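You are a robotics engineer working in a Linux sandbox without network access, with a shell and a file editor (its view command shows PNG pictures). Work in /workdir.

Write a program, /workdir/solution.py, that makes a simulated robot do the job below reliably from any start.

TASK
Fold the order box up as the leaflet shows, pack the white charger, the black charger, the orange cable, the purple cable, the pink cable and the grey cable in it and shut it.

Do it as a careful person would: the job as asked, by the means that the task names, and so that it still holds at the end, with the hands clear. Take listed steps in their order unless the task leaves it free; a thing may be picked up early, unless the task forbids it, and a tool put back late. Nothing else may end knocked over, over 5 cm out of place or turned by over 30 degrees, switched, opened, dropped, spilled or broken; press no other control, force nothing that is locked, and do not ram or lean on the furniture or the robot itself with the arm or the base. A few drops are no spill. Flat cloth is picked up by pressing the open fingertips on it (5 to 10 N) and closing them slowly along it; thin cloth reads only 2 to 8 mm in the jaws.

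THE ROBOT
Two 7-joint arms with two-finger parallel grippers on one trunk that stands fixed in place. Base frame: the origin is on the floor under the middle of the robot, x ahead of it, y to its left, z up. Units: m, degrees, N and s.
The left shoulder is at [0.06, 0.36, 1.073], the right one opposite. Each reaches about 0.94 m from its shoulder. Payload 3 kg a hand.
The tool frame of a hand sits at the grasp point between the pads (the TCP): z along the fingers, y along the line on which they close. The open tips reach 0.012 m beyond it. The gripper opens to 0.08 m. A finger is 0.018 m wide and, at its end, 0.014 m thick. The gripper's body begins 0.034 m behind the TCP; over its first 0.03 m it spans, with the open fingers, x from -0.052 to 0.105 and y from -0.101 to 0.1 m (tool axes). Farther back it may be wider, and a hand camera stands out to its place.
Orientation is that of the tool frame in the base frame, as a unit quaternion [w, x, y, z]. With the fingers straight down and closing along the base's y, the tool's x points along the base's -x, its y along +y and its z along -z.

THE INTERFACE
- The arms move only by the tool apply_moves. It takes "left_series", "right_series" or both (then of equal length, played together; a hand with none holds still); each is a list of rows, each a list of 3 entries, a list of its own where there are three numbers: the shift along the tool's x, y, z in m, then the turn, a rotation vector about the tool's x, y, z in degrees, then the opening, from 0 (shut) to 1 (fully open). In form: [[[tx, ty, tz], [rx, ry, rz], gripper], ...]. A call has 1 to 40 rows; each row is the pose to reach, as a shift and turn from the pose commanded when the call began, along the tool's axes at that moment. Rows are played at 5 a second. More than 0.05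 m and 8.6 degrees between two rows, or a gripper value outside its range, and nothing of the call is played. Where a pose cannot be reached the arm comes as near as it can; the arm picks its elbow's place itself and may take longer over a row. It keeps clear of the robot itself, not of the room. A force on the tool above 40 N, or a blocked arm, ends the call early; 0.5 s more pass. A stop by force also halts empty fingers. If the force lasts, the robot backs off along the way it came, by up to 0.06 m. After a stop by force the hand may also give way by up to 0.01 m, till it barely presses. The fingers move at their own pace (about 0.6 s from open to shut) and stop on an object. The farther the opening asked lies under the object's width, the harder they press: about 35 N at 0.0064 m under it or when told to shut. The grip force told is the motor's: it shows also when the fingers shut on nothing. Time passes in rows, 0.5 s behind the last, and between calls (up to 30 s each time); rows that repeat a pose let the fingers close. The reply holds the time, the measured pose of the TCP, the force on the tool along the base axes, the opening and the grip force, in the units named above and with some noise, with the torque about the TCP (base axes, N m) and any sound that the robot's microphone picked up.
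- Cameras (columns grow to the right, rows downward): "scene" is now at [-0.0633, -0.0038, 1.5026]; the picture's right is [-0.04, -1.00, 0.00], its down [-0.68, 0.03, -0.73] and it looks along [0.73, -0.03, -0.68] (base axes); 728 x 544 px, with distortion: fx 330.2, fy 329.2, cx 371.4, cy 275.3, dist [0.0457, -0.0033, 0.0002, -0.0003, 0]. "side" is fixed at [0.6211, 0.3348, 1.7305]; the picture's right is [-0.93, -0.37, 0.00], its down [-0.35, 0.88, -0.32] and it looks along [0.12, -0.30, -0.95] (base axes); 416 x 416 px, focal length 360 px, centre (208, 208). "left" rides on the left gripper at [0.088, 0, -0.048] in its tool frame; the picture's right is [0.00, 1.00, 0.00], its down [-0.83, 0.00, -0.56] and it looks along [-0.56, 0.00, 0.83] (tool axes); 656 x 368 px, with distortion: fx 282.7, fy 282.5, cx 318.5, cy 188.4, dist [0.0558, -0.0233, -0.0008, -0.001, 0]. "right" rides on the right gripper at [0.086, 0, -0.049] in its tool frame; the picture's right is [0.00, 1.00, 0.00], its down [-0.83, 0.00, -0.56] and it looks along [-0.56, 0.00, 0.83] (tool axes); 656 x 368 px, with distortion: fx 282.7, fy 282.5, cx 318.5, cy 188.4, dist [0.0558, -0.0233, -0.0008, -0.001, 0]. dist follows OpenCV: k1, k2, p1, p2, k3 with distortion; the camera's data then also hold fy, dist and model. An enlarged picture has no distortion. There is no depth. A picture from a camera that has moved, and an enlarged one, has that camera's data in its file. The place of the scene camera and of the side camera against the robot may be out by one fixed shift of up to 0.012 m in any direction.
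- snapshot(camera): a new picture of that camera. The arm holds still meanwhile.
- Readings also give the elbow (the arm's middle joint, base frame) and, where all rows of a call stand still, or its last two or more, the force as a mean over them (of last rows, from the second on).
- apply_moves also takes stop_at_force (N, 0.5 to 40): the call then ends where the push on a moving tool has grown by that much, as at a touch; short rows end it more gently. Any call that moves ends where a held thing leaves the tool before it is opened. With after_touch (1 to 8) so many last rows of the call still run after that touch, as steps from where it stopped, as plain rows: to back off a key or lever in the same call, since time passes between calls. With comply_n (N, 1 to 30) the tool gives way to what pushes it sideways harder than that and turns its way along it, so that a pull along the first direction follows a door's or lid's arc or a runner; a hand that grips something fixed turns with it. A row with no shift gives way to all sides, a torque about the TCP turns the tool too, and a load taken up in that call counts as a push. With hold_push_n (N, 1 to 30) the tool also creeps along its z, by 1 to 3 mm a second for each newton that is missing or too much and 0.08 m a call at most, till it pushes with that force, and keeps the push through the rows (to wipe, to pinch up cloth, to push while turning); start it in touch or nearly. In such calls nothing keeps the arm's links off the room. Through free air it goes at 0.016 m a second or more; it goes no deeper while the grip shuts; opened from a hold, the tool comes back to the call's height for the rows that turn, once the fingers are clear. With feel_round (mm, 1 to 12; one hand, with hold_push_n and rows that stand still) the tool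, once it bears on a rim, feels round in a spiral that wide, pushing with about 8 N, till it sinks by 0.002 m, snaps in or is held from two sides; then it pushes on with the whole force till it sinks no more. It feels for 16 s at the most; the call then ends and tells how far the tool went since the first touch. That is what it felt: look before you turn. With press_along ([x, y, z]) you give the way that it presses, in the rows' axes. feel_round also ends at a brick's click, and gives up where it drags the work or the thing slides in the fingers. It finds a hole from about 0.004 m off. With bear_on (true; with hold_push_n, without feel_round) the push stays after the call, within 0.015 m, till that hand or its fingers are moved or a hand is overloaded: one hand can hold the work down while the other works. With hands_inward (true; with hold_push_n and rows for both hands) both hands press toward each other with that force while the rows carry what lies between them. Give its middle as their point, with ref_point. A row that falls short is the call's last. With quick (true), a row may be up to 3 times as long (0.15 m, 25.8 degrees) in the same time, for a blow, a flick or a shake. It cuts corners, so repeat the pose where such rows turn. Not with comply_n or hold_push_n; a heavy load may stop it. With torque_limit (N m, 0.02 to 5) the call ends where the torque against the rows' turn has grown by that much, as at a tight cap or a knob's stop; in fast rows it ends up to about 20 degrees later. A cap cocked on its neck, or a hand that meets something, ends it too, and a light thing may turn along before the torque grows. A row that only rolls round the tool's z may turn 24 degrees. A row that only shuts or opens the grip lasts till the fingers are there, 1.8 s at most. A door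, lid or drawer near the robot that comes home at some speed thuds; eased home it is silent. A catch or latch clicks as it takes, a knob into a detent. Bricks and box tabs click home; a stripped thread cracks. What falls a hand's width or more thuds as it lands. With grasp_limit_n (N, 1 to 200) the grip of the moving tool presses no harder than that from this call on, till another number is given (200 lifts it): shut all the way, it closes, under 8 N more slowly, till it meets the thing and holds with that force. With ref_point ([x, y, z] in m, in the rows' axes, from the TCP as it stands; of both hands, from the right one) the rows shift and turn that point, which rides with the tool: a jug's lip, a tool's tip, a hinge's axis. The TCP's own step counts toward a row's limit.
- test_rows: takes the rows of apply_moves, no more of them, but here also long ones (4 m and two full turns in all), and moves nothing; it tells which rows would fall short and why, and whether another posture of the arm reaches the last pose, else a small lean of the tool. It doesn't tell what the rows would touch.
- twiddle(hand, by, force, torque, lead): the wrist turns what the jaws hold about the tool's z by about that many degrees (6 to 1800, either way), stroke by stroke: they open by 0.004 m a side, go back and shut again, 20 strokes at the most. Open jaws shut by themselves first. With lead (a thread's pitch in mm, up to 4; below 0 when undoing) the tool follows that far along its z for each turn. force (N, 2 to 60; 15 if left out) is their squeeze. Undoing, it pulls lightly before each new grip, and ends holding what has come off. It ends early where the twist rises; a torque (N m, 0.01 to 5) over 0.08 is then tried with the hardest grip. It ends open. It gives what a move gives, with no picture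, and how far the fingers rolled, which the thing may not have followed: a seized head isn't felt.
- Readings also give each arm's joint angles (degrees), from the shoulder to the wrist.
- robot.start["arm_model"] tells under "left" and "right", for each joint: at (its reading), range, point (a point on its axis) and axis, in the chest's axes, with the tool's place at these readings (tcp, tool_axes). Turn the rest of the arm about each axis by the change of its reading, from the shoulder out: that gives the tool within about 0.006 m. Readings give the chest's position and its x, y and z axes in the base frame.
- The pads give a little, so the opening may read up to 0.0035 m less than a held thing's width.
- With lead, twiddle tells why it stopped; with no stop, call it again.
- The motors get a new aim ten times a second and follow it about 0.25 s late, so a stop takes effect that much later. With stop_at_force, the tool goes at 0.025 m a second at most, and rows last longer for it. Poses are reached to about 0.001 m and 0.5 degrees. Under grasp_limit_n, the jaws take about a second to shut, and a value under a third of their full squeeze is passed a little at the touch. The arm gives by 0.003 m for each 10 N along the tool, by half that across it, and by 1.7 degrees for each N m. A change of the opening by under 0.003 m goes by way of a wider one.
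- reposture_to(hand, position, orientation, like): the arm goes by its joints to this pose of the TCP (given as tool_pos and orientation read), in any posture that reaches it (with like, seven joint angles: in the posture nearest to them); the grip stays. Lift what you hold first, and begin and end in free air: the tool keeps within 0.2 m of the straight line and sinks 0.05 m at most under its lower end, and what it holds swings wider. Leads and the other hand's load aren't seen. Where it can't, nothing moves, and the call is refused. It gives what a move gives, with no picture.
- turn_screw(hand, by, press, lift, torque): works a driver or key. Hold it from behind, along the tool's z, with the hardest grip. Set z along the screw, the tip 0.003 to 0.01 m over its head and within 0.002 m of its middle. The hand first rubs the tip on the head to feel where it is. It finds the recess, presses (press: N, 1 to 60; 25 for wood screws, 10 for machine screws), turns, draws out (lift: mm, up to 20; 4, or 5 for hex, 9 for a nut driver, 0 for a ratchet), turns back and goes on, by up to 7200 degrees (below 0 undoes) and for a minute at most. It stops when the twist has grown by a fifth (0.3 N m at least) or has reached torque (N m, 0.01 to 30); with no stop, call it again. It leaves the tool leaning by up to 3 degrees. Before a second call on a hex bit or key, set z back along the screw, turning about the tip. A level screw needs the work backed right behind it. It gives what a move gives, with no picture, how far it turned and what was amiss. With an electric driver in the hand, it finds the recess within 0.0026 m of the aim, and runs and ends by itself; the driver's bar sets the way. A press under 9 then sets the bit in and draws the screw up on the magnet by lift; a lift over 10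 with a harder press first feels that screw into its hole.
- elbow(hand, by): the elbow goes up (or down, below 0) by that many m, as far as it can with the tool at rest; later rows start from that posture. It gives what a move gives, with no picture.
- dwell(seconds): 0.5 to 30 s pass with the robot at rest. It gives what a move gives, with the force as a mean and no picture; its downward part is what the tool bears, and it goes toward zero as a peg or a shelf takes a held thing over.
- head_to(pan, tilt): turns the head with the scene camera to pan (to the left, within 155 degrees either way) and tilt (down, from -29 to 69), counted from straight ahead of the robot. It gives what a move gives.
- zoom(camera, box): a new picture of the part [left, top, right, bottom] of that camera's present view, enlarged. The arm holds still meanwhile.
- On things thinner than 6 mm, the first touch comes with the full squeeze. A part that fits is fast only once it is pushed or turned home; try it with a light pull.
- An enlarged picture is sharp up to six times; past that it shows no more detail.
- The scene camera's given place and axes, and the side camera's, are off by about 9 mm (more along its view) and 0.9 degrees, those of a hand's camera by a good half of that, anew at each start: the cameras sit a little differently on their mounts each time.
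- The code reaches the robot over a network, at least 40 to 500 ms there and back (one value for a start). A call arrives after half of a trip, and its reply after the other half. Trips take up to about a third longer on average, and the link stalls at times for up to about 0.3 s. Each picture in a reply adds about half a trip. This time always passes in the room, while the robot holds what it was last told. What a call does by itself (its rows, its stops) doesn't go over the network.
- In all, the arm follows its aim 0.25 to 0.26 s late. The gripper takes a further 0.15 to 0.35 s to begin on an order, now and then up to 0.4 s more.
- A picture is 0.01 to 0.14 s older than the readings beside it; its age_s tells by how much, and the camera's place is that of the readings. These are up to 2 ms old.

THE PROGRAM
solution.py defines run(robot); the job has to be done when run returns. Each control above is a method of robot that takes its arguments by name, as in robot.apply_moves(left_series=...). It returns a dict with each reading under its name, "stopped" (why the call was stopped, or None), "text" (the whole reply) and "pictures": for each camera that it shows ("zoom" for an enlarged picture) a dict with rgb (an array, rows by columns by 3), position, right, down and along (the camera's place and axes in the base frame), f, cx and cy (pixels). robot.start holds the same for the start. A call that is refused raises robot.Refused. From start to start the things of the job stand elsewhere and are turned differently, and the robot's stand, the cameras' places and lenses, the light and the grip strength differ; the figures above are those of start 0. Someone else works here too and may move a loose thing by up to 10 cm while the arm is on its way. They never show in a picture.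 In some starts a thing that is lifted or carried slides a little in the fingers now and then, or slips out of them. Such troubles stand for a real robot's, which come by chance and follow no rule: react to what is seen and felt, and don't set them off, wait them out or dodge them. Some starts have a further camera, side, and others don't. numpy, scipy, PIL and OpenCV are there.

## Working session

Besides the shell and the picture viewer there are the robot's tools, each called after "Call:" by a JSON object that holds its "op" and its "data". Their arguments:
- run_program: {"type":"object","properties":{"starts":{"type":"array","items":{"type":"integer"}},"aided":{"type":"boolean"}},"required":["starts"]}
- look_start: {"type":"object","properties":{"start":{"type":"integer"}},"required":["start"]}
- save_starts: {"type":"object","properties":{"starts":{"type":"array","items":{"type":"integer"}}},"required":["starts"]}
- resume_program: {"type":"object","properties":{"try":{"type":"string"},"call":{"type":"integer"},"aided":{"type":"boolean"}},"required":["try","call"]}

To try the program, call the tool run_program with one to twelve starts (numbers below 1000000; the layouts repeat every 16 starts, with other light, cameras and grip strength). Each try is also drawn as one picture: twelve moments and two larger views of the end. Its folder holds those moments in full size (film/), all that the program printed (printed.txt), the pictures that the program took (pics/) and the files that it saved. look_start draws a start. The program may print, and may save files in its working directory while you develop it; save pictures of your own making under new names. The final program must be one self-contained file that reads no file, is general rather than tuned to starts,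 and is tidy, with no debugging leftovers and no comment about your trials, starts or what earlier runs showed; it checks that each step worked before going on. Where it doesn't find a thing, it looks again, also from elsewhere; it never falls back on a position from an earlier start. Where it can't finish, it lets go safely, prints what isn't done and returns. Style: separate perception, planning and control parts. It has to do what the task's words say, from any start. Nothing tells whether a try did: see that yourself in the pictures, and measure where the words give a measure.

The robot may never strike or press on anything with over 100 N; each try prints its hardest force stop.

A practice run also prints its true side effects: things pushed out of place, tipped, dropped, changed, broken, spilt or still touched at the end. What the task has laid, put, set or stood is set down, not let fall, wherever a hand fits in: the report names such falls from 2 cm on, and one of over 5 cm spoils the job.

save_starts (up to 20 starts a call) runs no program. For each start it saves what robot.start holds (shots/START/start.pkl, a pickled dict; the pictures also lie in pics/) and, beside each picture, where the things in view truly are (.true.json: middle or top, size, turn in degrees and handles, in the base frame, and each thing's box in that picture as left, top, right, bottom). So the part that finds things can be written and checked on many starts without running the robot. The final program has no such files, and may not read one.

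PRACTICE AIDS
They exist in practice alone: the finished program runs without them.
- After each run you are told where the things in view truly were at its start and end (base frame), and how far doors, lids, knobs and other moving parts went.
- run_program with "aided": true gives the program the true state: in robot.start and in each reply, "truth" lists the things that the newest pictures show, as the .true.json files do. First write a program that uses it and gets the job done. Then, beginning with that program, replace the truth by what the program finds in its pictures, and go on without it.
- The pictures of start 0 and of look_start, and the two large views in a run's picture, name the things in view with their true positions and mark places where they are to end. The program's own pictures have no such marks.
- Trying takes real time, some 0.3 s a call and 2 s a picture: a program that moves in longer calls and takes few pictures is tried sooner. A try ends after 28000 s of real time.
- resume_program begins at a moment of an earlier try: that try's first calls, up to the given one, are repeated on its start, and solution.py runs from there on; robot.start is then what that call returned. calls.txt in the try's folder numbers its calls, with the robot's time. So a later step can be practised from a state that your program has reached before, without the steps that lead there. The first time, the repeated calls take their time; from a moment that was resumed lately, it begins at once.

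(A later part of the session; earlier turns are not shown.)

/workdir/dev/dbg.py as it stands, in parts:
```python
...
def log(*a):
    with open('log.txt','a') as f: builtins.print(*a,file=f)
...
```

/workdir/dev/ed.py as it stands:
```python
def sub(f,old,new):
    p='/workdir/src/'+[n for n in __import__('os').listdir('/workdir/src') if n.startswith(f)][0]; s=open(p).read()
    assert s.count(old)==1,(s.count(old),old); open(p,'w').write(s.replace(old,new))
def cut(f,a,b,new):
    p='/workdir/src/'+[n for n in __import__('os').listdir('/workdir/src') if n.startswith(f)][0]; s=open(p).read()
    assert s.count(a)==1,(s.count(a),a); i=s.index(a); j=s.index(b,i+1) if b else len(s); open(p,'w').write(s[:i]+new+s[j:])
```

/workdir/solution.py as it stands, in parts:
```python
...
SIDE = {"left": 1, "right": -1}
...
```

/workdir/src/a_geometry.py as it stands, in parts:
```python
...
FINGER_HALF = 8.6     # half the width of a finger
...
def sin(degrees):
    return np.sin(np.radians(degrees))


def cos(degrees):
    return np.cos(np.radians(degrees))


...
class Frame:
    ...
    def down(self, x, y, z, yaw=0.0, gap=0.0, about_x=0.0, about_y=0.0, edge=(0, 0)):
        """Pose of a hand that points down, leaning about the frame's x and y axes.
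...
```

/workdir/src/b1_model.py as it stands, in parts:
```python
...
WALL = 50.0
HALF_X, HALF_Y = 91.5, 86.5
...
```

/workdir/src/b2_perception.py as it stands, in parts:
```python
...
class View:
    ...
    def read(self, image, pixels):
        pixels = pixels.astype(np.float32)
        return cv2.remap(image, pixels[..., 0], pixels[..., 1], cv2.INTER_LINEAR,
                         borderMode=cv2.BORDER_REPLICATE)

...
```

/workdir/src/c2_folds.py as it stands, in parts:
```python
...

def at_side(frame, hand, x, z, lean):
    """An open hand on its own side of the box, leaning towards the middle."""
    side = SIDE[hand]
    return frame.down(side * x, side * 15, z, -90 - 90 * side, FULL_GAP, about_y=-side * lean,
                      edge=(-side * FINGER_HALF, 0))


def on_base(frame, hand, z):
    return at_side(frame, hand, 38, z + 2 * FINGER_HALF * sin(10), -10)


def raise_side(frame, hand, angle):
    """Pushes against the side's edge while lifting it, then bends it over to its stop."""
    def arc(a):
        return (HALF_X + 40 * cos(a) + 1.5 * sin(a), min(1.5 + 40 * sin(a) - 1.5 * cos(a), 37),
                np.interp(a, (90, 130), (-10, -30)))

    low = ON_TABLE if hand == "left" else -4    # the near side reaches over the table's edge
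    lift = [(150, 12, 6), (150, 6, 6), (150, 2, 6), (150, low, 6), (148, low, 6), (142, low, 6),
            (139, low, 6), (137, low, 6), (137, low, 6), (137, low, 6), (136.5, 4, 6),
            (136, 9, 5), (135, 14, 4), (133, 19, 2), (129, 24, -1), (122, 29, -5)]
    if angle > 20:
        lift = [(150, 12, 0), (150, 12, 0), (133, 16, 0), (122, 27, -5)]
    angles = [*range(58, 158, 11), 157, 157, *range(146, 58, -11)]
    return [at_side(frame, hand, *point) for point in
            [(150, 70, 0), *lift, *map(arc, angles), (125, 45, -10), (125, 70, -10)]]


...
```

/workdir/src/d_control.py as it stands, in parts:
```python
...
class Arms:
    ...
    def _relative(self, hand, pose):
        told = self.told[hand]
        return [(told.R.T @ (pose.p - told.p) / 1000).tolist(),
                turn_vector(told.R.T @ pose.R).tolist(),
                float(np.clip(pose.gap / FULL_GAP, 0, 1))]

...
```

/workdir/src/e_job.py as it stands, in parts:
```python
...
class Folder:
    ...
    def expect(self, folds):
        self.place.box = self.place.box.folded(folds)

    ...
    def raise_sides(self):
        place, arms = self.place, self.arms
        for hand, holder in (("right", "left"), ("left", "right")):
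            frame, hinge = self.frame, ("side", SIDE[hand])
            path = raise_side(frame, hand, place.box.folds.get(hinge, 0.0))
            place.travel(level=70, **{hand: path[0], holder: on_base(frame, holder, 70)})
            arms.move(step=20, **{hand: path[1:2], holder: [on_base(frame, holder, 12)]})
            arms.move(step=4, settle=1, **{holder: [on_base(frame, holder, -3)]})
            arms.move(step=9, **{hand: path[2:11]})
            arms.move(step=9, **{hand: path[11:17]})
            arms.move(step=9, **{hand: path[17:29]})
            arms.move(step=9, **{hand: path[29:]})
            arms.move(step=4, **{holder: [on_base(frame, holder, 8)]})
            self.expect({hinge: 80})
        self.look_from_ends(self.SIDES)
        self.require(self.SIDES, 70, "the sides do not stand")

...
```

Call:
{"op": "resume_program", "data": {"try": "048_start2", "call": 53, "aided": true}}

```text
start 2: the program ran to its end; ended at 124 s after 4 calls; force stops 0; side effects: order box is still touched; picture: runs/049_start2/film.png
truly, at the start (base frame, m): order box middle [0.726, 0.013, 0.741], turned 8.0 degrees; white charger middle [0.91, -0.201, 0.752], turned -64.0 degrees; order box inside top [0.725, 0.014, 0.743], turned 8.0 degrees; black charger middle [0.62, -0.296, 0.752], turned -2.0 degrees; orange cable middle [0.661, -0.453, 0.749], turned -118.0 degrees; purple cable middle [0.867, -0.306, 0.749], turned -79.0 degrees; pink cable middle [0.776, -0.293, 0.749], turned 168.0 degrees; grey cable middle [0.639, -0.378, 0.749], turned 163.0 degrees; order box left back ear middle [0.595, 0.106, 0.741], turned to 0.0 degrees (shut 90.0, open 0.0); order box left side middle [0.61, -0.004, 0.741], turned to 0.0 degrees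 (shut 90.0, open 0.0); order box left lid wing middle [0.589, 0.217, 0.741], turned to 0.0 degrees (shut 90.0, open 0.0); order box left front ear middle [0.626, -0.115, 0.741], turned to -0.0 degrees (shut 90.0, open 0.0); order box back wall middle [0.71, 0.123, 0.741], turned to -0.0 degrees (shut 90.0, open 0.0); order box lid middle [0.695, 0.229, 0.741], turned to 0.0 degrees (shut 90.0, open 0.0); order box inner wall middle [0.75, -0.154, 0.741], turned to -0.0 degrees (shut 90.0, open 0.0); order box front wall middle [0.742, -0.098, 0.741], turned to -0.0 degrees (shut 90.0, open 0.0)
truly, at the end (base frame, m): order box middle [0.627, 0.044, 0.741], turned 18.0 degrees; white charger middle [0.7, -0.3, 0.752], turned -76.0 degrees; order box inside top [0.627, 0.045, 0.743], turned 18.0 degrees; black charger middle [0.62, -0.296, 0.752], turned -2.0 degrees; orange cable middle [0.661, -0.453, 0.749], turned -118.0 degrees; purple cable middle [0.796, -0.367, 0.749], turned -84.0 degrees; pink cable middle [0.776, -0.293, 0.749], turned 168.0 degrees; grey cable middle [0.639, -0.378, 0.749], turned 163.0 degrees; order box left side middle [0.516, 0.008, 0.742], turned to 0.0 degrees (shut 90.0, open 0.0); order box right side middle [0.739, 0.079, 0.741], turned to 0.0 degrees (shut 90.0, open 0.0); order box left front ear middle [0.551, -0.099, 0.742], turned to 0.0 degrees (shut 90.0, open 0.0); order box back wall middle [0.593, 0.15, 0.741], turned to 0.0 degrees (shut 90.0, open 0.0); order box right back ear middle [0.705, 0.185, 0.741], turned to 0.0 degrees (shut 90.0, open 0.0); order box front wall middle [0.662, -0.063, 0.742], turned to 0.0 degrees (shut 90.0, open 0.0); order box left back ear middle [0.483, 0.114, 0.742], turned to 0.0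 degrees (shut 90.0, open 0.0); order box right front ear middle [0.773, -0.028, 0.742], turned to 0.0 degrees (shut 90.0, open 0.0)
truly, parts that move: order box left back ear turns from 90 (shut) to 0 (open) degrees: 0 at the start, 0 to 0 on the way, 0 at the end; order box left side turns from 90 (shut) to 0 (open) degrees: 0 at the start, 0 to 0 on the way, 0 at the end; order box left lid wing turns from 90 (shut) to 0 (open) degrees: 0 at the start, 0 to 0 on the way, 0 at the end; order box left front ear turns from 90 (shut) to 0 (open) degrees: -0 at the start, -0 to -0 on the way, 0 at the end; order box back wall turns from 90 (shut) to 0 (open) degrees: -0 at the start, -0 to -0 on the way, 0 at the end; order box lid turns from 90 (shut) to 0 (open) degrees: 0 at the start, 0 to 0.3 on the way, 0 at the end; order box inner wall turns from 90 (shut) to 0 (open) degrees: -0 at the start, -0 to -0 on the way, -0 at the end; order box front wall turns from 90 (shut) to 0 (open) degrees: -0 at the start, -0 to -0 on the way, 0 at the end
CRASH a pose is out of reach
```

```bash
cd /workdir && ls runs | tail -1; cat > dev/lg <<'E'
#!/bin/bash
# lg START [from-regex] : log of the latest run of that start
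d=$(ls -d /workdir/runs/*_start$1 /workdir/runs/*_start$1_* /workdir/runs/$1 2>/dev/null | sort | tail -1)
sed -E 's/\.0\b//g; s/, /,/g; s/  +/ /g; s/\[ /[/g; s/; the commanded pose (is now|now lies).*//; s/\(the readings are from after the stop\)//; s/ g(79\.[0-9]|80)\b//g; s/ F-?[01],-?[01],-?[01]\b//g; s/the force on the tool //' $d/log.txt | grep -vE '\|(left|right|scene)$' | sed -n "/${2:-.}/,\$p" | cut -c1-190
E
dev/lg 2
```

```text
049_start2
== raise the sides @53
54 t119 raise_sides:1507 B627,44,18 | l:46,14,86 r:-158,-16,83
55 t121 raise_sides:1508 B627,44,18 | l:48,13,28 r:-159,-16,26
56 t122 raise_sides:1509 B627,44,18 | l:49,12,16 F-3,3,11
57 t124 raise_sides:1510 B627,44,18 | l:49,12,16 F-3,3,11 r:-157,-17,10
 !! ['right hand out of reach,approached as far as the arm can: row 5 (row 5: the arm would meet the other arm; short by 0.007 m and 0 degrees)']
CRASH move:1221 < raise_sides:1510 < attempt:1679 < dbg_attempt:1760 Stopped('a pose is out of reach')
```

```bash
cd /workdir && cat >> dev/dbg.py <<'E'
def test(arms,**paths):
    n=max(len(p) for p in paths.values())
    r=arms.robot.test_rows(**{h+'_series':[arms._relative(h,p[min(i,len(p)-1)]) for i in range(n)] for h,p in paths.items()})
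    return r['text']
E
cat > dev/x1.py <<'E'
def main(job):
    p=job.place; f=p.box.frame
    def S(hand,x,y,z,lean,gap=80):
        side=SIDE[hand]
        return f.down(side*x,side*y,z,-90-90*side,gap,about_y=-side*lean,edge=(-side*FINGER_HALF,0))
    for hand,holder in(('right','left'),('left','right')):
      for hx,hy,hl in((38,15,-10),(50,30,-10),(50,30,-18),(60,30,-22),(50,60,-15)):
        for wy,wl in((15,6),(28,6),(28,2)):
            W=[S(hand,x,wy,z,l) for x,z,l in[(160,70,0),(150,0,wl),(137,0,wl),(133,19,2),(122,29,-5),(105,37,-10),(91,37,-10),(80,37,-20),(68,32,-30),(55,19,-30)]]
            t=test(p.arms,**{hand:W,holder:[S(holder,hx,hy,70,hl),S(holder,hx,hy,5,hl)]})
            log(hand,hx,hy,hl,wy,wl,re.findall(r'row (\d+): the (?:arm would )?([^;]*); short by (\S+)',t) or t[:60])
E
dev/mk from=048_start2:53 x=x1
```

```text
(no output)
```

Call:
{"op": "resume_program", "data": {"try": "048_start2", "call": 53, "aided": true}}

```text
start 2: the program ran to its end; ended at 118 s after 30 calls; force stops 0; side effects: none; picture: runs/050_start2/film.png
truly, at the start (base frame, m): order box middle [0.726, 0.013, 0.741], turned 8.0 degrees; white charger middle [0.91, -0.201, 0.752], turned -64.0 degrees; order box inside top [0.725, 0.014, 0.743], turned 8.0 degrees; black charger middle [0.62, -0.296, 0.752], turned -2.0 degrees; orange cable middle [0.661, -0.453, 0.749], turned -118.0 degrees; purple cable middle [0.867, -0.306, 0.749], turned -79.0 degrees; pink cable middle [0.776, -0.293, 0.749], turned 168.0 degrees; grey cable middle [0.639, -0.378, 0.749], turned 163.0 degrees; order box left back ear middle [0.595, 0.106, 0.741], turned to 0.0 degrees (shut 90.0, open 0.0); order box left side middle [0.61, -0.004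, 0.741], turned to 0.0 degrees (shut 90.0, open 0.0); order box left lid wing middle [0.589, 0.217, 0.741], turned to 0.0 degrees (shut 90.0, open 0.0); order box left front ear middle [0.626, -0.115, 0.741], turned to -0.0 degrees (shut 90.0, open 0.0); order box back wall middle [0.71, 0.123, 0.741], turned to -0.0 degrees (shut 90.0, open 0.0); order box lid middle [0.695, 0.229, 0.741], turned to 0.0 degrees (shut 90.0, open 0.0); order box inner wall middle [0.75, -0.154, 0.741], turned to -0.0 degrees (shut 90.0, open 0.0); order box front wall middle [0.742, -0.098, 0.741], turned to -0.0 degrees (shut 90.0, open 0.0)
truly, at the end (base frame, m): order box middle [0.627, 0.044, 0.741], turned 18.0 degrees; white charger middle [0.7, -0.3, 0.752], turned -76.0 degrees; order box inside top [0.627, 0.046, 0.743], turned 18.0 degrees; black charger middle [0.62, -0.296, 0.752], turned -2.0 degrees; orange cable middle [0.661, -0.453, 0.749], turned -118.0 degrees; purple cable middle [0.796, -0.367, 0.749], turned -84.0 degrees; pink cable middle [0.776, -0.293, 0.749], turned 168.0 degrees; grey cable middle [0.639, -0.378, 0.749], turned 163.0 degrees; order box left front ear middle [0.551, -0.099, 0.742], turned to 0.0 degrees (shut 90.0, open 0.0); order box lid flap middle [0.53, 0.349, 0.742], turned to 0.0 degrees (shut 90.0, open 0.0); order box inner wall middle [0.678, -0.116, 0.742], turned to -0.0 degrees (shut 90.0, open 0.0); order box wall top middle [0.67, -0.09, 0.742], turned to -0.0 degrees (shut 90.0, open 0.0); order box front wall middle [0.661, -0.063, 0.742], turned to 0.0 degrees (shut 90.0, open 0.0); order box left lid wing middle [0.458, 0.223, 0.742], turned to 0.0 degrees (shut 90.0, open 0.0); order box lid middle [0.561, 0.252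, 0.741], turned to 0.0 degrees (shut 90.0, open 0.0); order box left side middle [0.516, 0.008, 0.742], turned to 0.0 degrees (shut 90.0, open 0.0)
truly, parts that move: order box left back ear turns from 90 (shut) to 0 (open) degrees: 0 at the start, 0 to 0 on the way, 0 at the end; order box left side turns from 90 (shut) to 0 (open) degrees: 0 at the start, 0 to 0 on the way, 0 at the end; order box left lid wing turns from 90 (shut) to 0 (open) degrees: 0 at the start, 0 to 0 on the way, 0 at the end; order box left front ear turns from 90 (shut) to 0 (open) degrees: -0 at the start, -0 to -0 on the way, 0 at the end; order box back wall turns from 90 (shut) to 0 (open) degrees: -0 at the start, -0 to -0 on the way, -0 at the end; order box lid turns from 90 (shut) to 0 (open) degrees: 0 at the start, 0 to 0 on the way, 0 at the end; order box inner wall turns from 90 (shut) to 0 (open) degrees: -0 at the start, -0 to -0 on the way, -0 at the end; order box front wall turns from 90 (shut) to 0 (open) degrees: -0 at the start, -0 to -0 on the way, 0 at the end
```

```bash
cd /workdir && dev/lg 2 | sed "s/meet the other arm/X/g; s/'//g"
```

```text
right 38 15 -10 15 6 [(3,X,0.014)]
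right 38 15 -10 28 6 [(3,X,0.011)]
right 38 15 -10 28 2 every row is in reach
right 50 30 -10 15 6 every row is in reach
right 50 30 -10 28 6 every row is in reach
right 50 30 -10 28 2 every row is in reach
right 50 30 -18 15 6 every row is in reach
right 50 30 -18 28 6 every row is in reach
right 50 30 -18 28 2 every row is in reach
right 60 30 -22 15 6 every row is in reach
right 60 30 -22 28 6 every row is in reach
right 60 30 -22 28 2 every row is in reach
right 50 60 -15 15 6 every row is in reach
right 50 60 -15 28 6 every row is in reach
right 50 60 -15 28 2 every row is in reach
left 38 15 -10 15 6 every row is in reach
left 38 15 -10 28 6 every row is in reach
left 38 15 -10 28 2 every row is in reach
left 50 30 -10 15 6 every row is in reach
left 50 30 -10 28 6 every row is in reach
left 50 30 -10 28 2 every row is in reach
left 50 30 -18 15 6 every row is in reach
left 50 30 -18 28 6 every row is in reach
left 50 30 -18 28 2 every row is in reach
left 60 30 -22 15 6 every row is in reach
left 60 30 -22 28 6 every row is in reach
left 60 30 -22 28 2 every row is in reach
left 50 60 -15 15 6 every row is in reach
left 50 60 -15 28 6 every row is in reach
left 50 60 -15 28 2 every row is in reach
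```

```bash
cd /workdir && cat > /tmp/e.py <<'E'
exec(open('/workdir/dev/ed.py').read())
sub('c2','def at_side(frame, hand, x, z, lean):','def at_side(frame, hand, x, z, lean, y=25.0):')
sub('c2','side * 15, z,','side * y, z,')
sub('c2','38, z + 2 * FINGER_HALF * sin(10), -10)','45, z + 2 * FINGER_HALF * sin(12), -12, y=45)')
cut('c2','    lift = [(150, 12, 6)','    if angle > 20','''    lift = [(150, z, 4) for z in (12, 6, 2)]
    lift += [(x, low, 4) for x in (150, 148, 142, 139, 137, 137, 137)]
    lift += [(136.5, 4, 4), (136, 9, 4), (135, 14, 2), (133, 19, 0), (129, 24, -3), (122, 29, -7)]
''')
E
python3 /tmp/e.py; dev/mk from=048_start2:53
```

```text
(no output)
```

Call:
{"op": "resume_program", "data": {"try": "048_start2", "call": 53, "aided": true}}

```text
start 2: the program ran to its end; ended at 155 s after 19 calls; force stops 0; side effects: none; picture: runs/051_start2/film.png
truly, at the start (base frame, m): order box middle [0.726, 0.013, 0.741], turned 8.0 degrees; white charger middle [0.91, -0.201, 0.752], turned -64.0 degrees; order box inside top [0.725, 0.014, 0.743], turned 8.0 degrees; black charger middle [0.62, -0.296, 0.752], turned -2.0 degrees; orange cable middle [0.661, -0.453, 0.749], turned -118.0 degrees; purple cable middle [0.867, -0.306, 0.749], turned -79.0 degrees; pink cable middle [0.776, -0.293, 0.749], turned 168.0 degrees; grey cable middle [0.639, -0.378, 0.749], turned 163.0 degrees; order box left back ear middle [0.595, 0.106, 0.741], turned to 0.0 degrees (shut 90.0, open 0.0); order box left side middle [0.61, -0.004, 0.741], turned to 0.0 degrees (shut 90.0, open 0.0); order box left lid wing middle [0.589, 0.217, 0.741], turned to 0.0 degrees (shut 90.0, open 0.0); order box left front ear middle [0.626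, -0.115, 0.741], turned to -0.0 degrees (shut 90.0, open 0.0); order box back wall middle [0.71, 0.123, 0.741], turned to -0.0 degrees (shut 90.0, open 0.0); order box lid middle [0.695, 0.229, 0.741], turned to 0.0 degrees (shut 90.0, open 0.0); order box inner wall middle [0.75, -0.154, 0.741], turned to -0.0 degrees (shut 90.0, open 0.0); order box front wall middle [0.742, -0.098, 0.741], turned to -0.0 degrees (shut 90.0, open 0.0)
truly, at the end (base frame, m): order box middle [0.629, 0.046, 0.742], turned 19.0 degrees; white charger middle [0.7, -0.3, 0.752], turned -76.0 degrees; order box inside top [0.628, 0.048, 0.743], turned 19.0 degrees; black charger middle [0.62, -0.296, 0.752], turned -2.0 degrees; orange cable middle [0.661, -0.453, 0.749], turned -118.0 degrees; purple cable middle [0.796, -0.367, 0.749], turned -84.0 degrees; pink cable middle [0.776, -0.293, 0.749], turned 168.0 degrees; grey cable middle [0.639, -0.378, 0.749], turned 163.0 degrees; order box inner wall middle [0.684, -0.113, 0.742], turned to -0.0 degrees (shut 90.0, open 0.0); order box wall top middle [0.675, -0.086, 0.742], turned to 0.0 degrees (shut 90.0, open 0.0); order box lid middle [0.558, 0.252, 0.741], turned to 0.0 degrees (shut 90.0, open 0.0); order box front wall middle [0.666, -0.06, 0.741], turned to 0.0 degrees (shut 90.0, open 0.0); order box back wall middle [0.593, 0.152, 0.742], turned to -0.0 degrees (shut 90.0, open 0.0); order box left front ear middle [0.572, -0.093, 0.765], turned to -0.7 degrees (shut 90.0, open 0.0); order box right front ear middle [0.762, -0.026, 0.764], turned to -8.1 degrees (shut 90.0, open 0.0); order box left back ear middle [0.499, 0.119, 0.765], turned to -0.7 degrees (shut 90.0, open 0.0)
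truly, parts that move: order box left back ear turns from 90 (shut) to 0 (open) degrees: 0 at the start, -12 to 0 on the way, -0.7 at the end; order box left side turns from 90 (shut) to 0 (open) degrees: 0 at the start, -0.1 to 140.7 on the way, 71.9 at the end; order box left lid wing turns from 90 (shut) to 0 (open) degrees: 0 at the start, 0 to 0 on the way, 0 at the end; order box left front ear turns from 90 (shut) to 0 (open) degrees: -0 at the start, -12 to 0.1 on the way, -0.7 at the end; order box back wall turns from 90 (shut) to 0 (open) degrees: -0 at the start, -0 to 0.2 on the way, -0 at the end; order box lid turns from 90 (shut) to 0 (open) degrees: 0 at the start, 0 to 0 on the way, 0 at the end; order box inner wall turns from 90 (shut) to 0 (open) degrees: -0 at the start, -0 to -0 on the way, -0 at the end; order box front wall turns from 90 (shut) to 0 (open) degrees: -0 at the start, -0 to 0.1 on the way, 0 at the end
CRASH the sides do not stand
```

```bash
cd /workdir && dev/lg 2
```

```text
== raise the sides @53
54 t119 raise_sides:1507 B627,44,18 | l:54,44,87 r:-158,-26,83
55 t120 raise_sides:1508 B627,44,18 | l:55,43,28 r:-159,-27,27
56 t122 raise_sides:1509 B628,44,18 | l:56,43,16 F-2,4,12
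57 t124 raise_sides:1510 B629,44,18 | l:57,43,17 F2,2,10 r:-149,-26,8 F-7,-2,3
58 t126 raise_sides:1511 B635,46,19 tilt3 LS=25 RS=3 | l:54,43,18 F9,1,11 r:-145,-24,39 F-9,-2,0
59 t129 raise_sides:1512 B635,46,19 LS=141 LFE=-12 LBE=-12 | l:52,42,16 F6,2,9 r:-80,-25,30 F-7,-3,10
60 t133 raise_sides:1513 B634,46,19 LS=72 | l:52,42,17 F2,2,10 r:-144,-23,80
61 t134 raise_sides:1514 B632,45,19 LS=72 | l:52,43,21
62 t136 raise_sides:1507 B632,45,19 LS=72 | l:154,21,83 r:-63,-45,84
63 t137 raise_sides:1508 B632,45,19 LS=72 | l:153,20,25 r:-62,-45,25
64 t139 raise_sides:1509 B633,46,19 LS=72 | r:-63,-47,16 F-2,-3,13
65 t141 raise_sides:1510 B629,46,19 LS=72 RS=4 | l:149,22,15 F14,3,0 r:-62,-47,16 F-9,-2,14
66 t143 raise_sides:1511 B629,46,19 LS=72 RS=46 | l:137,21,45 F10,2,4 r:-61,-47,16 F-8,-3,14
67 t146 raise_sides:1512 B629,46,19 LS=72 RS=145 RFE=-22 RBE=-22 | l:72,20,32 F9,2,14 r:-60,-47,17 F-6,-2,13
68 t150 raise_sides:1513 B629,46,19 LS=72 RS=74 RFE=-8 RBE=-8 | l:133,18,81 r:-60,-47,17 F-4,-2,12
69 t151 raise_sides:1514 B629,46,19 LS=72 RS=74 RFE=-8 RBE=-8 | r:-60,-47,22
70 t155 look_from_ends:1520 B629,46,19 RFE=-8 | l:1,181,113 g69.8 r:-6,-164,113 g70
 FIT l+r q0.64 [628.8 45.2 740.1] 18.9 err [-0.4 -0.7] -0.1 
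 FIT l+r q0.91 [628.8 45.2 740.1] 18.9 err [-0.4 -0.7] -0.1 LS:68/72 RS:63/74
CRASH require:1525 < raise_sides:1517 < attempt:1679 < dbg_attempt:1760 Failed('the sides do not stand')
```

```bash
cd /workdir && cat > /tmp/e.py <<'E'
exec(open('/workdir/dev/ed.py').read())
sub('c2','(150, 148, 142, 139, 137, 137, 137)','(150, 148, 142, 139, 137.5, 137.5, 137.5)')
sub('c2','(136.5, 4, 4), (136, 9, 4), (135, 14, 2), (133, 19, 0), (129, 24, -3), (122, 29, -7)','(137.5, 4, 4), (137, 9, 4), (136, 14, 2), (134, 19, 0), (130, 24, -3), (123, 29, -7)')
sub('c2','157, 157, *range(146, 58, -11)]','157, 157, 146, 135, 146, 157, 157, 157, *range(146, 58, -11)]')
sub('e_','on_base(frame, holder, -3)','on_base(frame, holder, -6)')
sub('e_','self.expect({hinge: 80})','self.expect({hinge: 75})')
sub('e_','self.SIDES, 70,','self.SIDES, 55,')
E
python3 /tmp/e.py; dev/mk from=048_start2:53
```

```text
(no output)
```

Call:
{"op": "resume_program", "data": {"try": "048_start2", "call": 53, "aided": true}}

```text
start 2: the program ran to its end; ended at 158 s after 19 calls; force stops 0; side effects: none; picture: runs/052_start2/film.png
truly, at the start (base frame, m): order box middle [0.726, 0.013, 0.741], turned 8.0 degrees; white charger middle [0.91, -0.201, 0.752], turned -64.0 degrees; order box inside top [0.725, 0.014, 0.743], turned 8.0 degrees; black charger middle [0.62, -0.296, 0.752], turned -2.0 degrees; orange cable middle [0.661, -0.453, 0.749], turned -118.0 degrees; purple cable middle [0.867, -0.306, 0.749], turned -79.0 degrees; pink cable middle [0.776, -0.293, 0.749], turned 168.0 degrees; grey cable middle [0.639, -0.378, 0.749], turned 163.0 degrees; order box left back ear middle [0.595, 0.106, 0.741], turned to 0.0 degrees (shut 90.0, open 0.0); order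 box left side middle [0.61, -0.004, 0.741], turned to 0.0 degrees (shut 90.0, open 0.0); order box left lid wing middle [0.589, 0.217, 0.741], turned to 0.0 degrees (shut 90.0, open 0.0); order box left front ear middle [0.626, -0.115, 0.741], turned to -0.0 degrees (shut 90.0, open 0.0); order box back wall middle [0.71, 0.123, 0.741], turned to -0.0 degrees (shut 90.0, open 0.0); order box lid middle [0.695, 0.229, 0.741], turned to 0.0 degrees (shut 90.0, open 0.0); order box inner wall middle [0.75, -0.154, 0.741], turned to -0.0 degrees (shut 90.0, open 0.0); order box front wall middle [0.742, -0.098, 0.741], turned to -0.0 degrees (shut 90.0, open 0.0)
truly, at the end (base frame, m): order box middle [0.627, 0.045, 0.742], turned 18.0 degrees; white charger middle [0.7, -0.3, 0.752], turned -76.0 degrees; order box inside top [0.627, 0.047, 0.743], turned 18.0 degrees; black charger middle [0.62, -0.296, 0.752], turned -2.0 degrees; orange cable middle [0.661, -0.453, 0.749], turned -118.0 degrees; purple cable middle [0.796, -0.367, 0.749], turned -84.0 degrees; pink cable middle [0.776, -0.293, 0.749], turned 168.0 degrees; grey cable middle [0.639, -0.378, 0.749], turned 163.0 degrees; order box inner wall middle [0.679, -0.115, 0.742], turned to -0.0 degrees (shut 90.0, open 0.0); order box wall top middle [0.671, -0.088, 0.742], turned to 0.0 degrees (shut 90.0, open 0.0); order box lid middle [0.559, 0.252, 0.741], turned to 0.0 degrees (shut 90.0, open 0.0); order box front wall middle [0.662, -0.061, 0.742], turned to 0.0 degrees (shut 90.0, open 0.0); order box back wall middle [0.592, 0.151, 0.742], turned to -0.0 degrees (shut 90.0, open 0.0); order box left lid wing middle [0.457, 0.222, 0.742], turned to 0.0 degrees (shut 90.0, open 0.0); order box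 right lid wing middle [0.659, 0.289, 0.742], turned to 0.0 degrees (shut 90.0, open 0.0); order box left front ear middle [0.551, -0.098, 0.742], turned to 0.1 degrees (shut 90.0, open 0.0)
truly, parts that move: order box left back ear turns from 90 (shut) to 0 (open) degrees: 0 at the start, 0 to 0 on the way, 0 at the end; order box left side turns from 90 (shut) to 0 (open) degrees: 0 at the start, -0.1 to 1.1 on the way, 1.1 at the end; order box left lid wing turns from 90 (shut) to 0 (open) degrees: 0 at the start, 0 to 0 on the way, 0 at the end; order box left front ear turns from 90 (shut) to 0 (open) degrees: -0 at the start, -0 to 0.1 on the way, 0.1 at the end; order box back wall turns from 90 (shut) to 0 (open) degrees: -0 at the start, -0 to 0.1 on the way, -0 at the end; order box lid turns from 90 (shut) to 0 (open) degrees: 0 at the start, 0 to 0 on the way, 0 at the end; order box inner wall turns from 90 (shut) to 0 (open) degrees: -0 at the start, -0 to -0 on the way, -0 at the end; order box front wall turns from 90 (shut) to 0 (open) degrees: -0 at the start, -0 to -0 on the way, 0 at the end
CRASH the sides do not stand
```

```bash
cd /workdir && dev/lg 2
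```

```text
== raise the sides @53
54 t119 raise_sides:1507 B627,44,18 | l:54,44,86 r:-159,-26,83
55 t120 raise_sides:1508 B627,44,18 | l:55,43,28 r:-159,-27,26
56 t122 raise_sides:1509 B628,44,18 | l:55,43,16 F-5,4,16
57 t125 raise_sides:1510 B629,44,18 | l:56,43,17 F0,2,14 r:-149,-26,8 F-7,-2,2
58 t126 raise_sides:1511 B630,44,18 | l:55,43,17 F0,2,15 r:-137,-25,41
59 t130 raise_sides:1512 B630,44,18 | l:55,43,17 F0,2,14 r:-74,-26,25
60 t134 raise_sides:1513 B630,44,18 | l:55,43,17 F0,1,16 r:-141,-26,81
61 t136 raise_sides:1514 B628,44,18 | l:54,44,22
62 t138 raise_sides:1507 B628,44,18 | l:157,24,84 r:-58,-46,84
63 t139 raise_sides:1508 B628,44,18 | l:157,22,25 r:-57,-47,26
64 t141 raise_sides:1509 B628,45,18 | r:-57,-47,17 F-2,-3,16
65 t143 raise_sides:1510 B628,45,18 | l:149,23,15 F10,1,0 r:-57,-46,17 F-4,-3,16
66 t145 raise_sides:1511 B627,45,18 RS=7 | l:134,21,42 r:-57,-47,17 F-6,-3,16
67 t148 raise_sides:1512 B627,45,18 RS=7 | l:67,22,25 r:-57,-47,17 F-5,-2,16
68 t153 raise_sides:1513 B627,45,18 RS=7 | l:135,21,82 r:-57,-47,17 F-5,-2,16
69 t154 raise_sides:1514 B627,45,18 RS=7 | r:-57,-47,21
70 t158 look_from_ends:1520 B627,45,18 | l:-1,181,114 g70 r:-1,-164,113 g70
 FIT l+r q0.71 [626.9 43.9 740.1] 18 err [-0.4 -1. ] 0 
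 FIT l+r q1.00 [627. 43.9 740.1] 18 err [-0.4 -1. ] 0 LS:1/1 RS:8/7
CRASH require:1525 < raise_sides:1517 < attempt:1679 < dbg_attempt:1760 Failed('the sides do not stand')
```

```bash
cd /workdir && cat > /tmp/e.py <<'E'
exec(open('/workdir/dev/ed.py').read())
sub('c2','(150, 148, 142, 139, 137.5, 137.5, 137.5)','(150, 148, 142, 138, 134.5, 134.5, 134.5)')
sub('c2','[(137.5, 4, 4), (137, 9, 4), (136, 14, 2), (134, 19, 0), (130, 24, -3), (123, 29, -7)]','''[(HALF_X + WALL * cos(a) - 7, low + 47 * sin(a), min(4, 9 - 0.4 * a))
             for a in (4, 9, 15, 22, 30, 40)]''')
sub('e_','on_base(frame, holder, -6)','on_base(frame, holder, -9)')
sub('c2','45, z + 2 * FINGER_HALF * sin(12), -12, y=45)','42, z + 2 * FINGER_HALF * sin(12), -12, y=45)')
E
python3 /tmp/e.py; dev/mk from=048_start2:53
```

```text
(no output)
```

Call:
{"op": "resume_program", "data": {"try": "048_start2", "call": 53, "aided": true}}

```text
start 2: the program ran to its end; ended at 331 s after 81 calls; force stops 1, the hardest at 40 N; side effects: none; picture: runs/053_start2/film.png
truly, at the start (base frame, m): order box middle [0.726, 0.013, 0.741], turned 8.0 degrees; white charger middle [0.91, -0.201, 0.752], turned -64.0 degrees; order box inside top [0.725, 0.014, 0.743], turned 8.0 degrees; black charger middle [0.62, -0.296, 0.752], turned -2.0 degrees; orange cable middle [0.661, -0.453, 0.749], turned -118.0 degrees; purple cable middle [0.867, -0.306, 0.749], turned -79.0 degrees; pink cable middle [0.776, -0.293, 0.749], turned 168.0 degrees; grey cable middle [0.639, -0.378, 0.749], turned 163.0 degrees; order box left back ear middle [0.595, 0.106, 0.741], turned to 0.0 degrees (shut 90.0, open 0.0); order box left side middle [0.61, -0.004, 0.741], turned to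 0.0 degrees (shut 90.0, open 0.0); order box left lid wing middle [0.589, 0.217, 0.741], turned to 0.0 degrees (shut 90.0, open 0.0); order box left front ear middle [0.626, -0.115, 0.741], turned to -0.0 degrees (shut 90.0, open 0.0); order box back wall middle [0.71, 0.123, 0.741], turned to -0.0 degrees (shut 90.0, open 0.0); order box lid middle [0.695, 0.229, 0.741], turned to 0.0 degrees (shut 90.0, open 0.0); order box inner wall middle [0.75, -0.154, 0.741], turned to -0.0 degrees (shut 90.0, open 0.0); order box front wall middle [0.742, -0.098, 0.741], turned to -0.0 degrees (shut 90.0, open 0.0)
truly, at the end (base frame, m): order box middle [0.639, 0.044, 0.741], turned 70.0 degrees; white charger middle [0.7, -0.3, 0.752], turned -76.0 degrees; order box inside top [0.637, 0.045, 0.743], turned 70.0 degrees; black charger middle [0.62, -0.296, 0.752], turned -2.0 degrees; orange cable middle [0.661, -0.453, 0.749], turned -118.0 degrees; purple cable middle [0.796, -0.367, 0.749], turned -84.0 degrees; pink cable middle [0.776, -0.293, 0.749], turned 168.0 degrees; grey cable middle [0.639, -0.378, 0.749], turned 163.0 degrees; order box left lid wing middle [0.407, 0.015, 0.8], turned to 0.0 degrees (shut 90.0, open 0.0); order box right lid wing middle [0.48, 0.215, 0.8], turned to -1.4 degrees (shut 90.0, open 0.0); order box lid middle [0.446, 0.114, 0.798], turned to 3.5 degrees (shut 90.0, open 0.0); order box left back ear middle [0.539, 0.012, 0.767], turned to 90.2 degrees (shut 90.0, open 0.0); order box right back ear middle [0.582, 0.133, 0.767], turned to 89.4 degrees (shut 90.0, open 0.0); order box lid flap middle [0.376, 0.14, 0.856], turned to 58.1 degrees (shut 90.0, open 0.0); order box back wall middle [0.536, 0.082, 0.752], turned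 to 23.5 degrees (shut 90.0, open 0.0); order box left side middle [0.608, -0.043, 0.767], turned to 88.7 degrees (shut 90.0, open 0.0)
truly, parts that move: order box left back ear turns from 90 (shut) to 0 (open) degrees: 0 at the start, -17.1 to 133.8 on the way, 90.2 at the end; order box left side turns from 90 (shut) to 0 (open) degrees: 0 at the start, -0.1 to 142.9 on the way, 88.7 at the end; order box left lid wing turns from 90 (shut) to 0 (open) degrees: 0 at the start, 0 to 0 on the way, 0 at the end; order box left front ear turns from 90 (shut) to 0 (open) degrees: -0 at the start, -17.1 to 130.7 on the way, 89.6 at the end; order box back wall turns from 90 (shut) to 0 (open) degrees: -0 at the start, -0.5 to 23.5 on the way, 23.5 at the end; order box lid turns from 90 (shut) to 0 (open) degrees: 0 at the start, 0 to 3.5 on the way, 3.5 at the end; order box inner wall turns from 90 (shut) to 0 (open) degrees: -0 at the start, -0 to 109 on the way, 100.6 at the end; order box front wall turns from 90 (shut) to 0 (open) degrees: -0 at the start, -0.1 to 90.5 on the way, 89.5 at the end
CRASH stopped in row 16 (left hand): the force on the tool passed its limit at 40 N (t
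```

```bash
cd /workdir && dev/lg 2
```

```text
== raise the sides @53
54 t119 raise_sides:1508 B627,44,18 | l:51,43,86 r:-158,-26,83
55 t120 raise_sides:1509 B627,44,18 | l:52,43,28 r:-159,-27,27
56 t122 raise_sides:1510 B628,44,18 | l:52,42,16 F-7,4,22
57 t125 raise_sides:1511 B631,44,18 | l:53,43,16 F1,1,19 r:-150,-26,8 F-10,-2,3
58 t126 raise_sides:1512 B632,45,18 LS=35 | l:53,43,16 F3,0,19 r:-142,-26,36 F-7,-2,-1
59 t130 raise_sides:1513 B632,45,18 LS=143 LFE=-17 LBE=-17 | l:53,43,16 F4,0,19 r:-77,-27,30 F-9,-4,12
60 t134 raise_sides:1514 B632,45,18 LS=75 LFE=-5 LBE=-5 | l:53,43,16 F3,1,20 r:-143,-26,80
61 t136 raise_sides:1515 B629,44,18 LS=75 LFE=-5 LBE=-4 | l:50,44,22
62 t138 raise_sides:1508 B629,44,18 LS=75 LFE=-5 | l:156,24,84 r:-56,-46,84
63 t139 raise_sides:1509 B629,44,18 LS=75 LFE=-5 | l:156,22,25 r:-56,-47,25
64 t141 raise_sides:1510 B629,45,18 LS=75 LFE=-5 | r:-55,-47,17 F-6,-4,21
65 t144 raise_sides:1511 B628,46,19 LS=75 RS=4 LFE=-5 | l:149,21,16 F16,2,0 r:-56,-46,16 F-10,-5,24
66 t145 raise_sides:1512 B628,46,19 LS=75 RS=45 LFE=-5 | l:137,21,45 F8,1,2 r:-56,-46,16 F-11,-5,25
67 t148 raise_sides:1513 B628,46,19 LS=75 RS=145 LFE=-5 RFE=-22 RBE=-22 | l:72,19,33 F9,0,14 r:-56,-46,16 F-9,-4,23
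68 t153 raise_sides:1514 B628,46,18 LS=75 RS=77 LFE=-5 RFE=-8 RBE=-8 | l:133,21,82 r:-55,-47,16 F-7,-3,22
69 t155 raise_sides:1515 B628,46,18 LS=75 RS=77 LFE=-5 RFE=-8 RBE=-8 | r:-56,-48,21
70 t159 look_from_ends:1521 B628,46,18 LFE=-5 RFE=-8 LBE=-4 | l:-1,181,113 g69.9 r:-3,-164,113 g70
 FIT l+r q0.67 [627.9 44.5 740.1] 18.2 err [-0.6 -1.3] 0.2 
 FIT l+r q0.84 [627.9 44.6 740.1] 18.2 err [-0.6 -1.3] 0.2 LS:68/75 RS:66/77
== fold in the ears @72
73 t161 fold_ears:1531 B628,46,18 RBE=-8 | l:2,184,24 F-2,0,1 g69.9
74 t163 fold_ears:1532 B628,46,18 LBE=-4 | l:-1,183,16 F-1,2,13 g69.8
75 t166 fold_ears:1535 B628,46,18 LS=75 LFE=-5 LBE=-4 RBE=-8 | l:-1,183,16 F-1,2,14 g69.8 r:-131,-107,83 g45.8
76 t175 fold_ears:1536 B629,46,18 LS=79 LFE=131 | l:-1,183,16 F-1,2,14 g69.8 r:-80,-67,28 g37.7
77 t178 fold_ears:1536 B629,46,18 LS=76 LFE=91 | l:-1,183,16 F1,1,13 g69.8 r:-82,-107,84 g49.8
78 t181 fold_ears:1535 B629,46,18 RS=77 RFE=-8 LBE=-4 RBE=-8 | l:-1,183,16 F-2,3,14 g69.9 r:130,-107,83 g45.6
79 t190 fold_ears:1536 B627,44,18 RS=76 RFE=120 | l:1,183,16 F-1,1,13 g69.9 r:81,-74,30 g46.3
80 t192 fold_ears:1536 B627,44,18 RS=76 RFE=91 | l:1,183,16 F-2,1,14 g69.9 r:81,-105,84 g50.6
81 t194 fold_ears:1538 B627,45,18 RS=76 RFE=91 | l:1,184,21 g69.9
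82 t196 look_from_ends:1521 B627,45,18 LFE=91 RFE=91 LBE=-4 | l:-1,183,114 g69.9 r:1,-161,113 g69.4
 FIT l+r q0.83 [626.5 43.4 740.1] 17.6 err [-1. -1.4] -0.4 
 FIT l+r q0.84 [626.5 43.4 740.1] 17.6 err [-1. -1.4] -0.4 LS:68/76 RS:63/76 LFE:93/91 RFE:92/91
85 t198 fold_ears:1531 B627,45,18 LFE=91 RFE=91 LBE=-4 | r:-2,-161,25 g69.4
86 t200 fold_ears:1532 B627,45,18 LFE=91 RFE=91 LBE=-4 | r:-2,-161,16 F-1,-1,10 g69.3
87 t203 fold_ears:1535 B627,45,18 LS=76 LFE=91 RFE=91 LBE=-4 | l:-130,103,83 g45.7 r:-2,-161,16 F-2,0,11 g69.3
88 t211 fold_ears:1536 B629,44,17 LS=77 LFE=91 RFE=91 LBE=134 | l:-82,64,30 g38 r:0,-160,16 F0,0,10 g69.4
89 t214 fold_ears:1536 B629,44,17 LS=76 LFE=91 RFE=90 LBE=91 | l:-85,104,82 g49.9 r:0,-160,16 F1,-1,10 g69.4
90 t217 fold_ears:1535 B629,44,17 RS=76 LFE=91 RFE=90 RBE=-8 | l:126,105,82 F1,-2,0 g45.9 r:0,-160,16 F1,0,9 g69.4
91 t226 fold_ears:1536 B624,44,19 RS=76 LFE=91 RFE=90 RBE=122 | l:83,71,29 g45.7 r:-1,-161,16 F-1,-2,11 g69.4
92 t229 fold_ears:1536 B624,44,19 RS=76 LFE=91 RFE=90 RBE=90 | l:87,102,84 g50 r:-1,-161,16 F-1,1,9 g69.4
93 t230 fold_ears:1538 B624,44,19 RS=76 LFE=91 RFE=90 RBE=90 | r:-1,-160,21 g69.4
94 t232 look_from_ends:1521 B624,44,19 LFE=91 RFE=90 RBE=90 | l:7,181,115 g69.7 r:-3,-162,115 g69.4
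 FIT l+r q0.88 [624.2 42.9 740.1] 18.4 err [-0.2 -1.1] -0.6 
 FIT l+r q0.99 [624.1 43. 740.1] 18.4 err [-0.2 -1. ] -0.6 LS:75/76 RS:76/76 LBE:90/91 RBE:89/90
== fold the front wall @96
97 t236 fold_front:1544 B624,44,19 LS=76 RS=76 LBE=91 RBE=90 | l:0,78,38 g0.1 r:-1,-209,27 g0
98 t240 fold_front:1546 B625,44,18 LS=80 RS=77 LBE=104 RBE=103 | l:1,70,21 F1,-3,29 g0.1 r:1,-209,14 g0
99 t245 fold_front:1549 B623,47,18 LFE=91 RFE=90 LBE=110 RBE=108 FW=10 WT=61 IW=14 | l:1,67,20 F1,-3,27 g0.1 r:-1,-151,74 F0,-2,1 g0
100 t247 fold_front:1550 B623,47,18 LS=82 RS=79 LBE=110 RBE=108 WT=28 IW=3 | l:1,66,20 F0,-4,28 g0.1 r:2,-228,83 g29.8
102 t249 fold_front:1553 B623,47,18 LS=83 RS=79 LBE=110 RBE=108 WT=28 IW=3 | l:1,66,20 F-1,-4,26 g0.1 r:0,-228,23 g29.8
103 t258 fold_front:1554 B622,48,18 LFE=96 RFE=101 LBE=115 RBE=91 FW=90 WT=77 IW=16 | l:1,65,17 F2,-4,21 g0.1 r:1,-77,58 F1,1,6 g42.4
104 t261 fold_front:1554 B622,48,18 LFE=90 RFE=90 LBE=104 RBE=90 FW=89 WT=78 IW=87 | l:2,66,17 F3,-5,20 g0.1 r:0,-82,36 F0,5,3 g19.4
105 t263 fold_front:1555 B624,44,19 LFE=90 RFE=90 LBE=91 RBE=90 FW=89 WT=75 IW=93 | l:1,134,82
106 t266 fold_front:1556 B624,43,18 LFE=89 RFE=89 LBE=91 RBE=90 FW=88 WT=67 IW=90 | r:0,-77,31 F0,0,2 g25
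107 t268 fold_front:1558 B624,45,18 LFE=90 RFE=90 LBE=90 RBE=90 FW=90 WT=71 IW=109 | r:1,-83,30 g9
108 t270 fold_front:1559 B624,45,18 LFE=90 RFE=90 LBE=90 RBE=90 FW=90 WT=71 IW=109 | r:1,-84,30 g9.3
109 t271 fold_front:1561 B624,45,18 LFE=90 RFE=90 LBE=90 RBE=90 FW=90 WT=72 IW=108 | r:1,-83,27 F-2,1,10 g9.3
110 t272 fold_front:1561 B624,45,18 LFE=90 RFE=90 LBE=90 RBE=90 FW=90 WT=72 IW=108 | r:2,-84,24 F1,0,10 g9.3
111 t273 fold_front:1561 B624,45,18 LFE=90 RFE=90 LBE=90 RBE=89 FW=90 WT=74 IW=106 | r:1,-83,20 F0,0,11 g9.3
112 t275 fold_front:1561 B624,45,18 LFE=90 RFE=90 LBE=90 RBE=89 FW=90 WT=76 IW=104 | r:2,-83,20 F-5,1,18 g9.3
113 t276 fold_front:1561 B624,45,18 LFE=90 RFE=90 LBE=90 RBE=89 FW=90 WT=81 IW=100 | r:2,-83,19 F-4,0,23 g9.4
 !! ['heard: click,click']
114 t278 fold_front:1562 B624,45,18 LFE=90 RFE=90 LBE=90 RBE=89 FW=90 WT=80 IW=99 | r:2,-83,20 F-1,0,3 g24.6
115 t281 fold_front:1563 B624,45,18 LFE=90 RFE=90 LBE=90 RBE=89 FW=90 WT=80 IW=99 | r:0,-84,91 g24.6
 FIT l+r q0.97 [624.4 43.6 740.1] 18.3 err [-0. -1.4] 0.3 
== turn the box @117
118 t286 park:1291 B624,45,18 LS=89 RS=89 LFE=90 RFE=90 LBE=90 FW=90 WT=80 IW=99 | l:-99,635,311
119 t287 turn_tray:1570 B624,45,18 LS=89 RS=89 LFE=90 RFE=90 LBE=90 FW=90 WT=80 IW=99 | r:-44,-84,85 g30.4
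120 t289 turn_tray:1572 B624,45,18 LS=89 RS=89 LFE=90 RFE=90 LBE=90 FW=90 WT=80 IW=99 | r:-43,-85,33 g30.4
121 t291 turn_tray:1573 B624,44,19 LS=89 RS=89 LFE=90 RFE=90 LBE=90 FW=90 WT=80 IW=100 | r:-44,-83,33 g9.4
122 t296 turn_tray:1574 B638,44,70 LS=89 RS=89 LFE=90 RFE=90 LBE=90 FW=90 WT=80 IW=100 | r:-43,-84,36 g9.4
 FIT s q0.70 [635.8 44.6 740.1] 70.3 err [-0.1 2.3] 0.3 
== crease the back wall and the flap @123
124 t299 crease_lid:1582 B638,44,70 LS=89 RS=89 LFE=90 RFE=90 LBE=90 FW=90 WT=80 IW=100 | l:107,359,152 J-40,14,13,166,78,87,-88
125 t301 crease_lid:1583 B638,44,70 LS=89 LFE=90 RFE=90 FW=90 WT=80 IW=100 | l:66,331,2 g50.2
126 t303 crease_lid:1584 B638,44,70 LS=89 LFE=90 RFE=90 FW=90 WT=80 IW=100 | l:66,331,2 g2.8
127 t312 crease_lid:1585 B638,44,70 LS=89 LFE=90 RFE=90 FW=90 WT=80 IW=101 FL=84 | l:67,199,190 F0,-1,-2 g2.7
128 t316 crease_lid:1585 B638,44,70 tilt1 LS=89 LFE=90 RFE=90 FW=90 WT=79 IW=101 FL=63 | l:67,219,188 g2.7
129 t318 crease_lid:1586 B639,44,70 tilt1 LS=89 RS=89 LFE=90 RFE=90 LBE=90 FW=90 WT=79 IW=101 | l:156,199,247 g23.6
130 t320 crease_lid:1587 B639,44,70 LS=89 RS=89 LFE=90 RFE=90 LBE=90 FW=90 WT=78 IW=101 | r:-43,-83,35 g30.3
131 t322 crease_lid:1588 B639,44,70 LS=89 LFE=90 LBE=90 RBE=89 WT=78 LID=4 FL=58 | r:-202,-16,214 g60.3
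 FIT s q0.51 [639.6 43.3 740.1] 70.2 err [-0.4 -0.9] 0.2 
 FIT s q0.79 [640.2 43.9 740.1] 69.9 err [0.3 -1.1] -0.1 BW:22/-0 FL:24/58
== crease the lid's wings @132
133 t327 crease_wings:1594 B639,44,70 LS=89 LBE=90 RBE=89 BW=24 LID=4 FL=58 | r:-221,221,166 g60.3 J-24,12,41,167,126,81,-64
134 t331 crease_wings:1596 B639,44,70 LS=89 LBE=90 RBE=89 BW=24 LID=4 FL=58 | l:194,221,72 g59.6 r:-189,220,67 g60.3
 !! ['stopped in row 16 (left hand): passed its limit at 40 N 
CRASH move:1216 < crease_wings:1596 < attempt:1680 < dbg_attempt:1761 Stopped('stopped in row 16 (left hand): passed its limit at 40 N 
```

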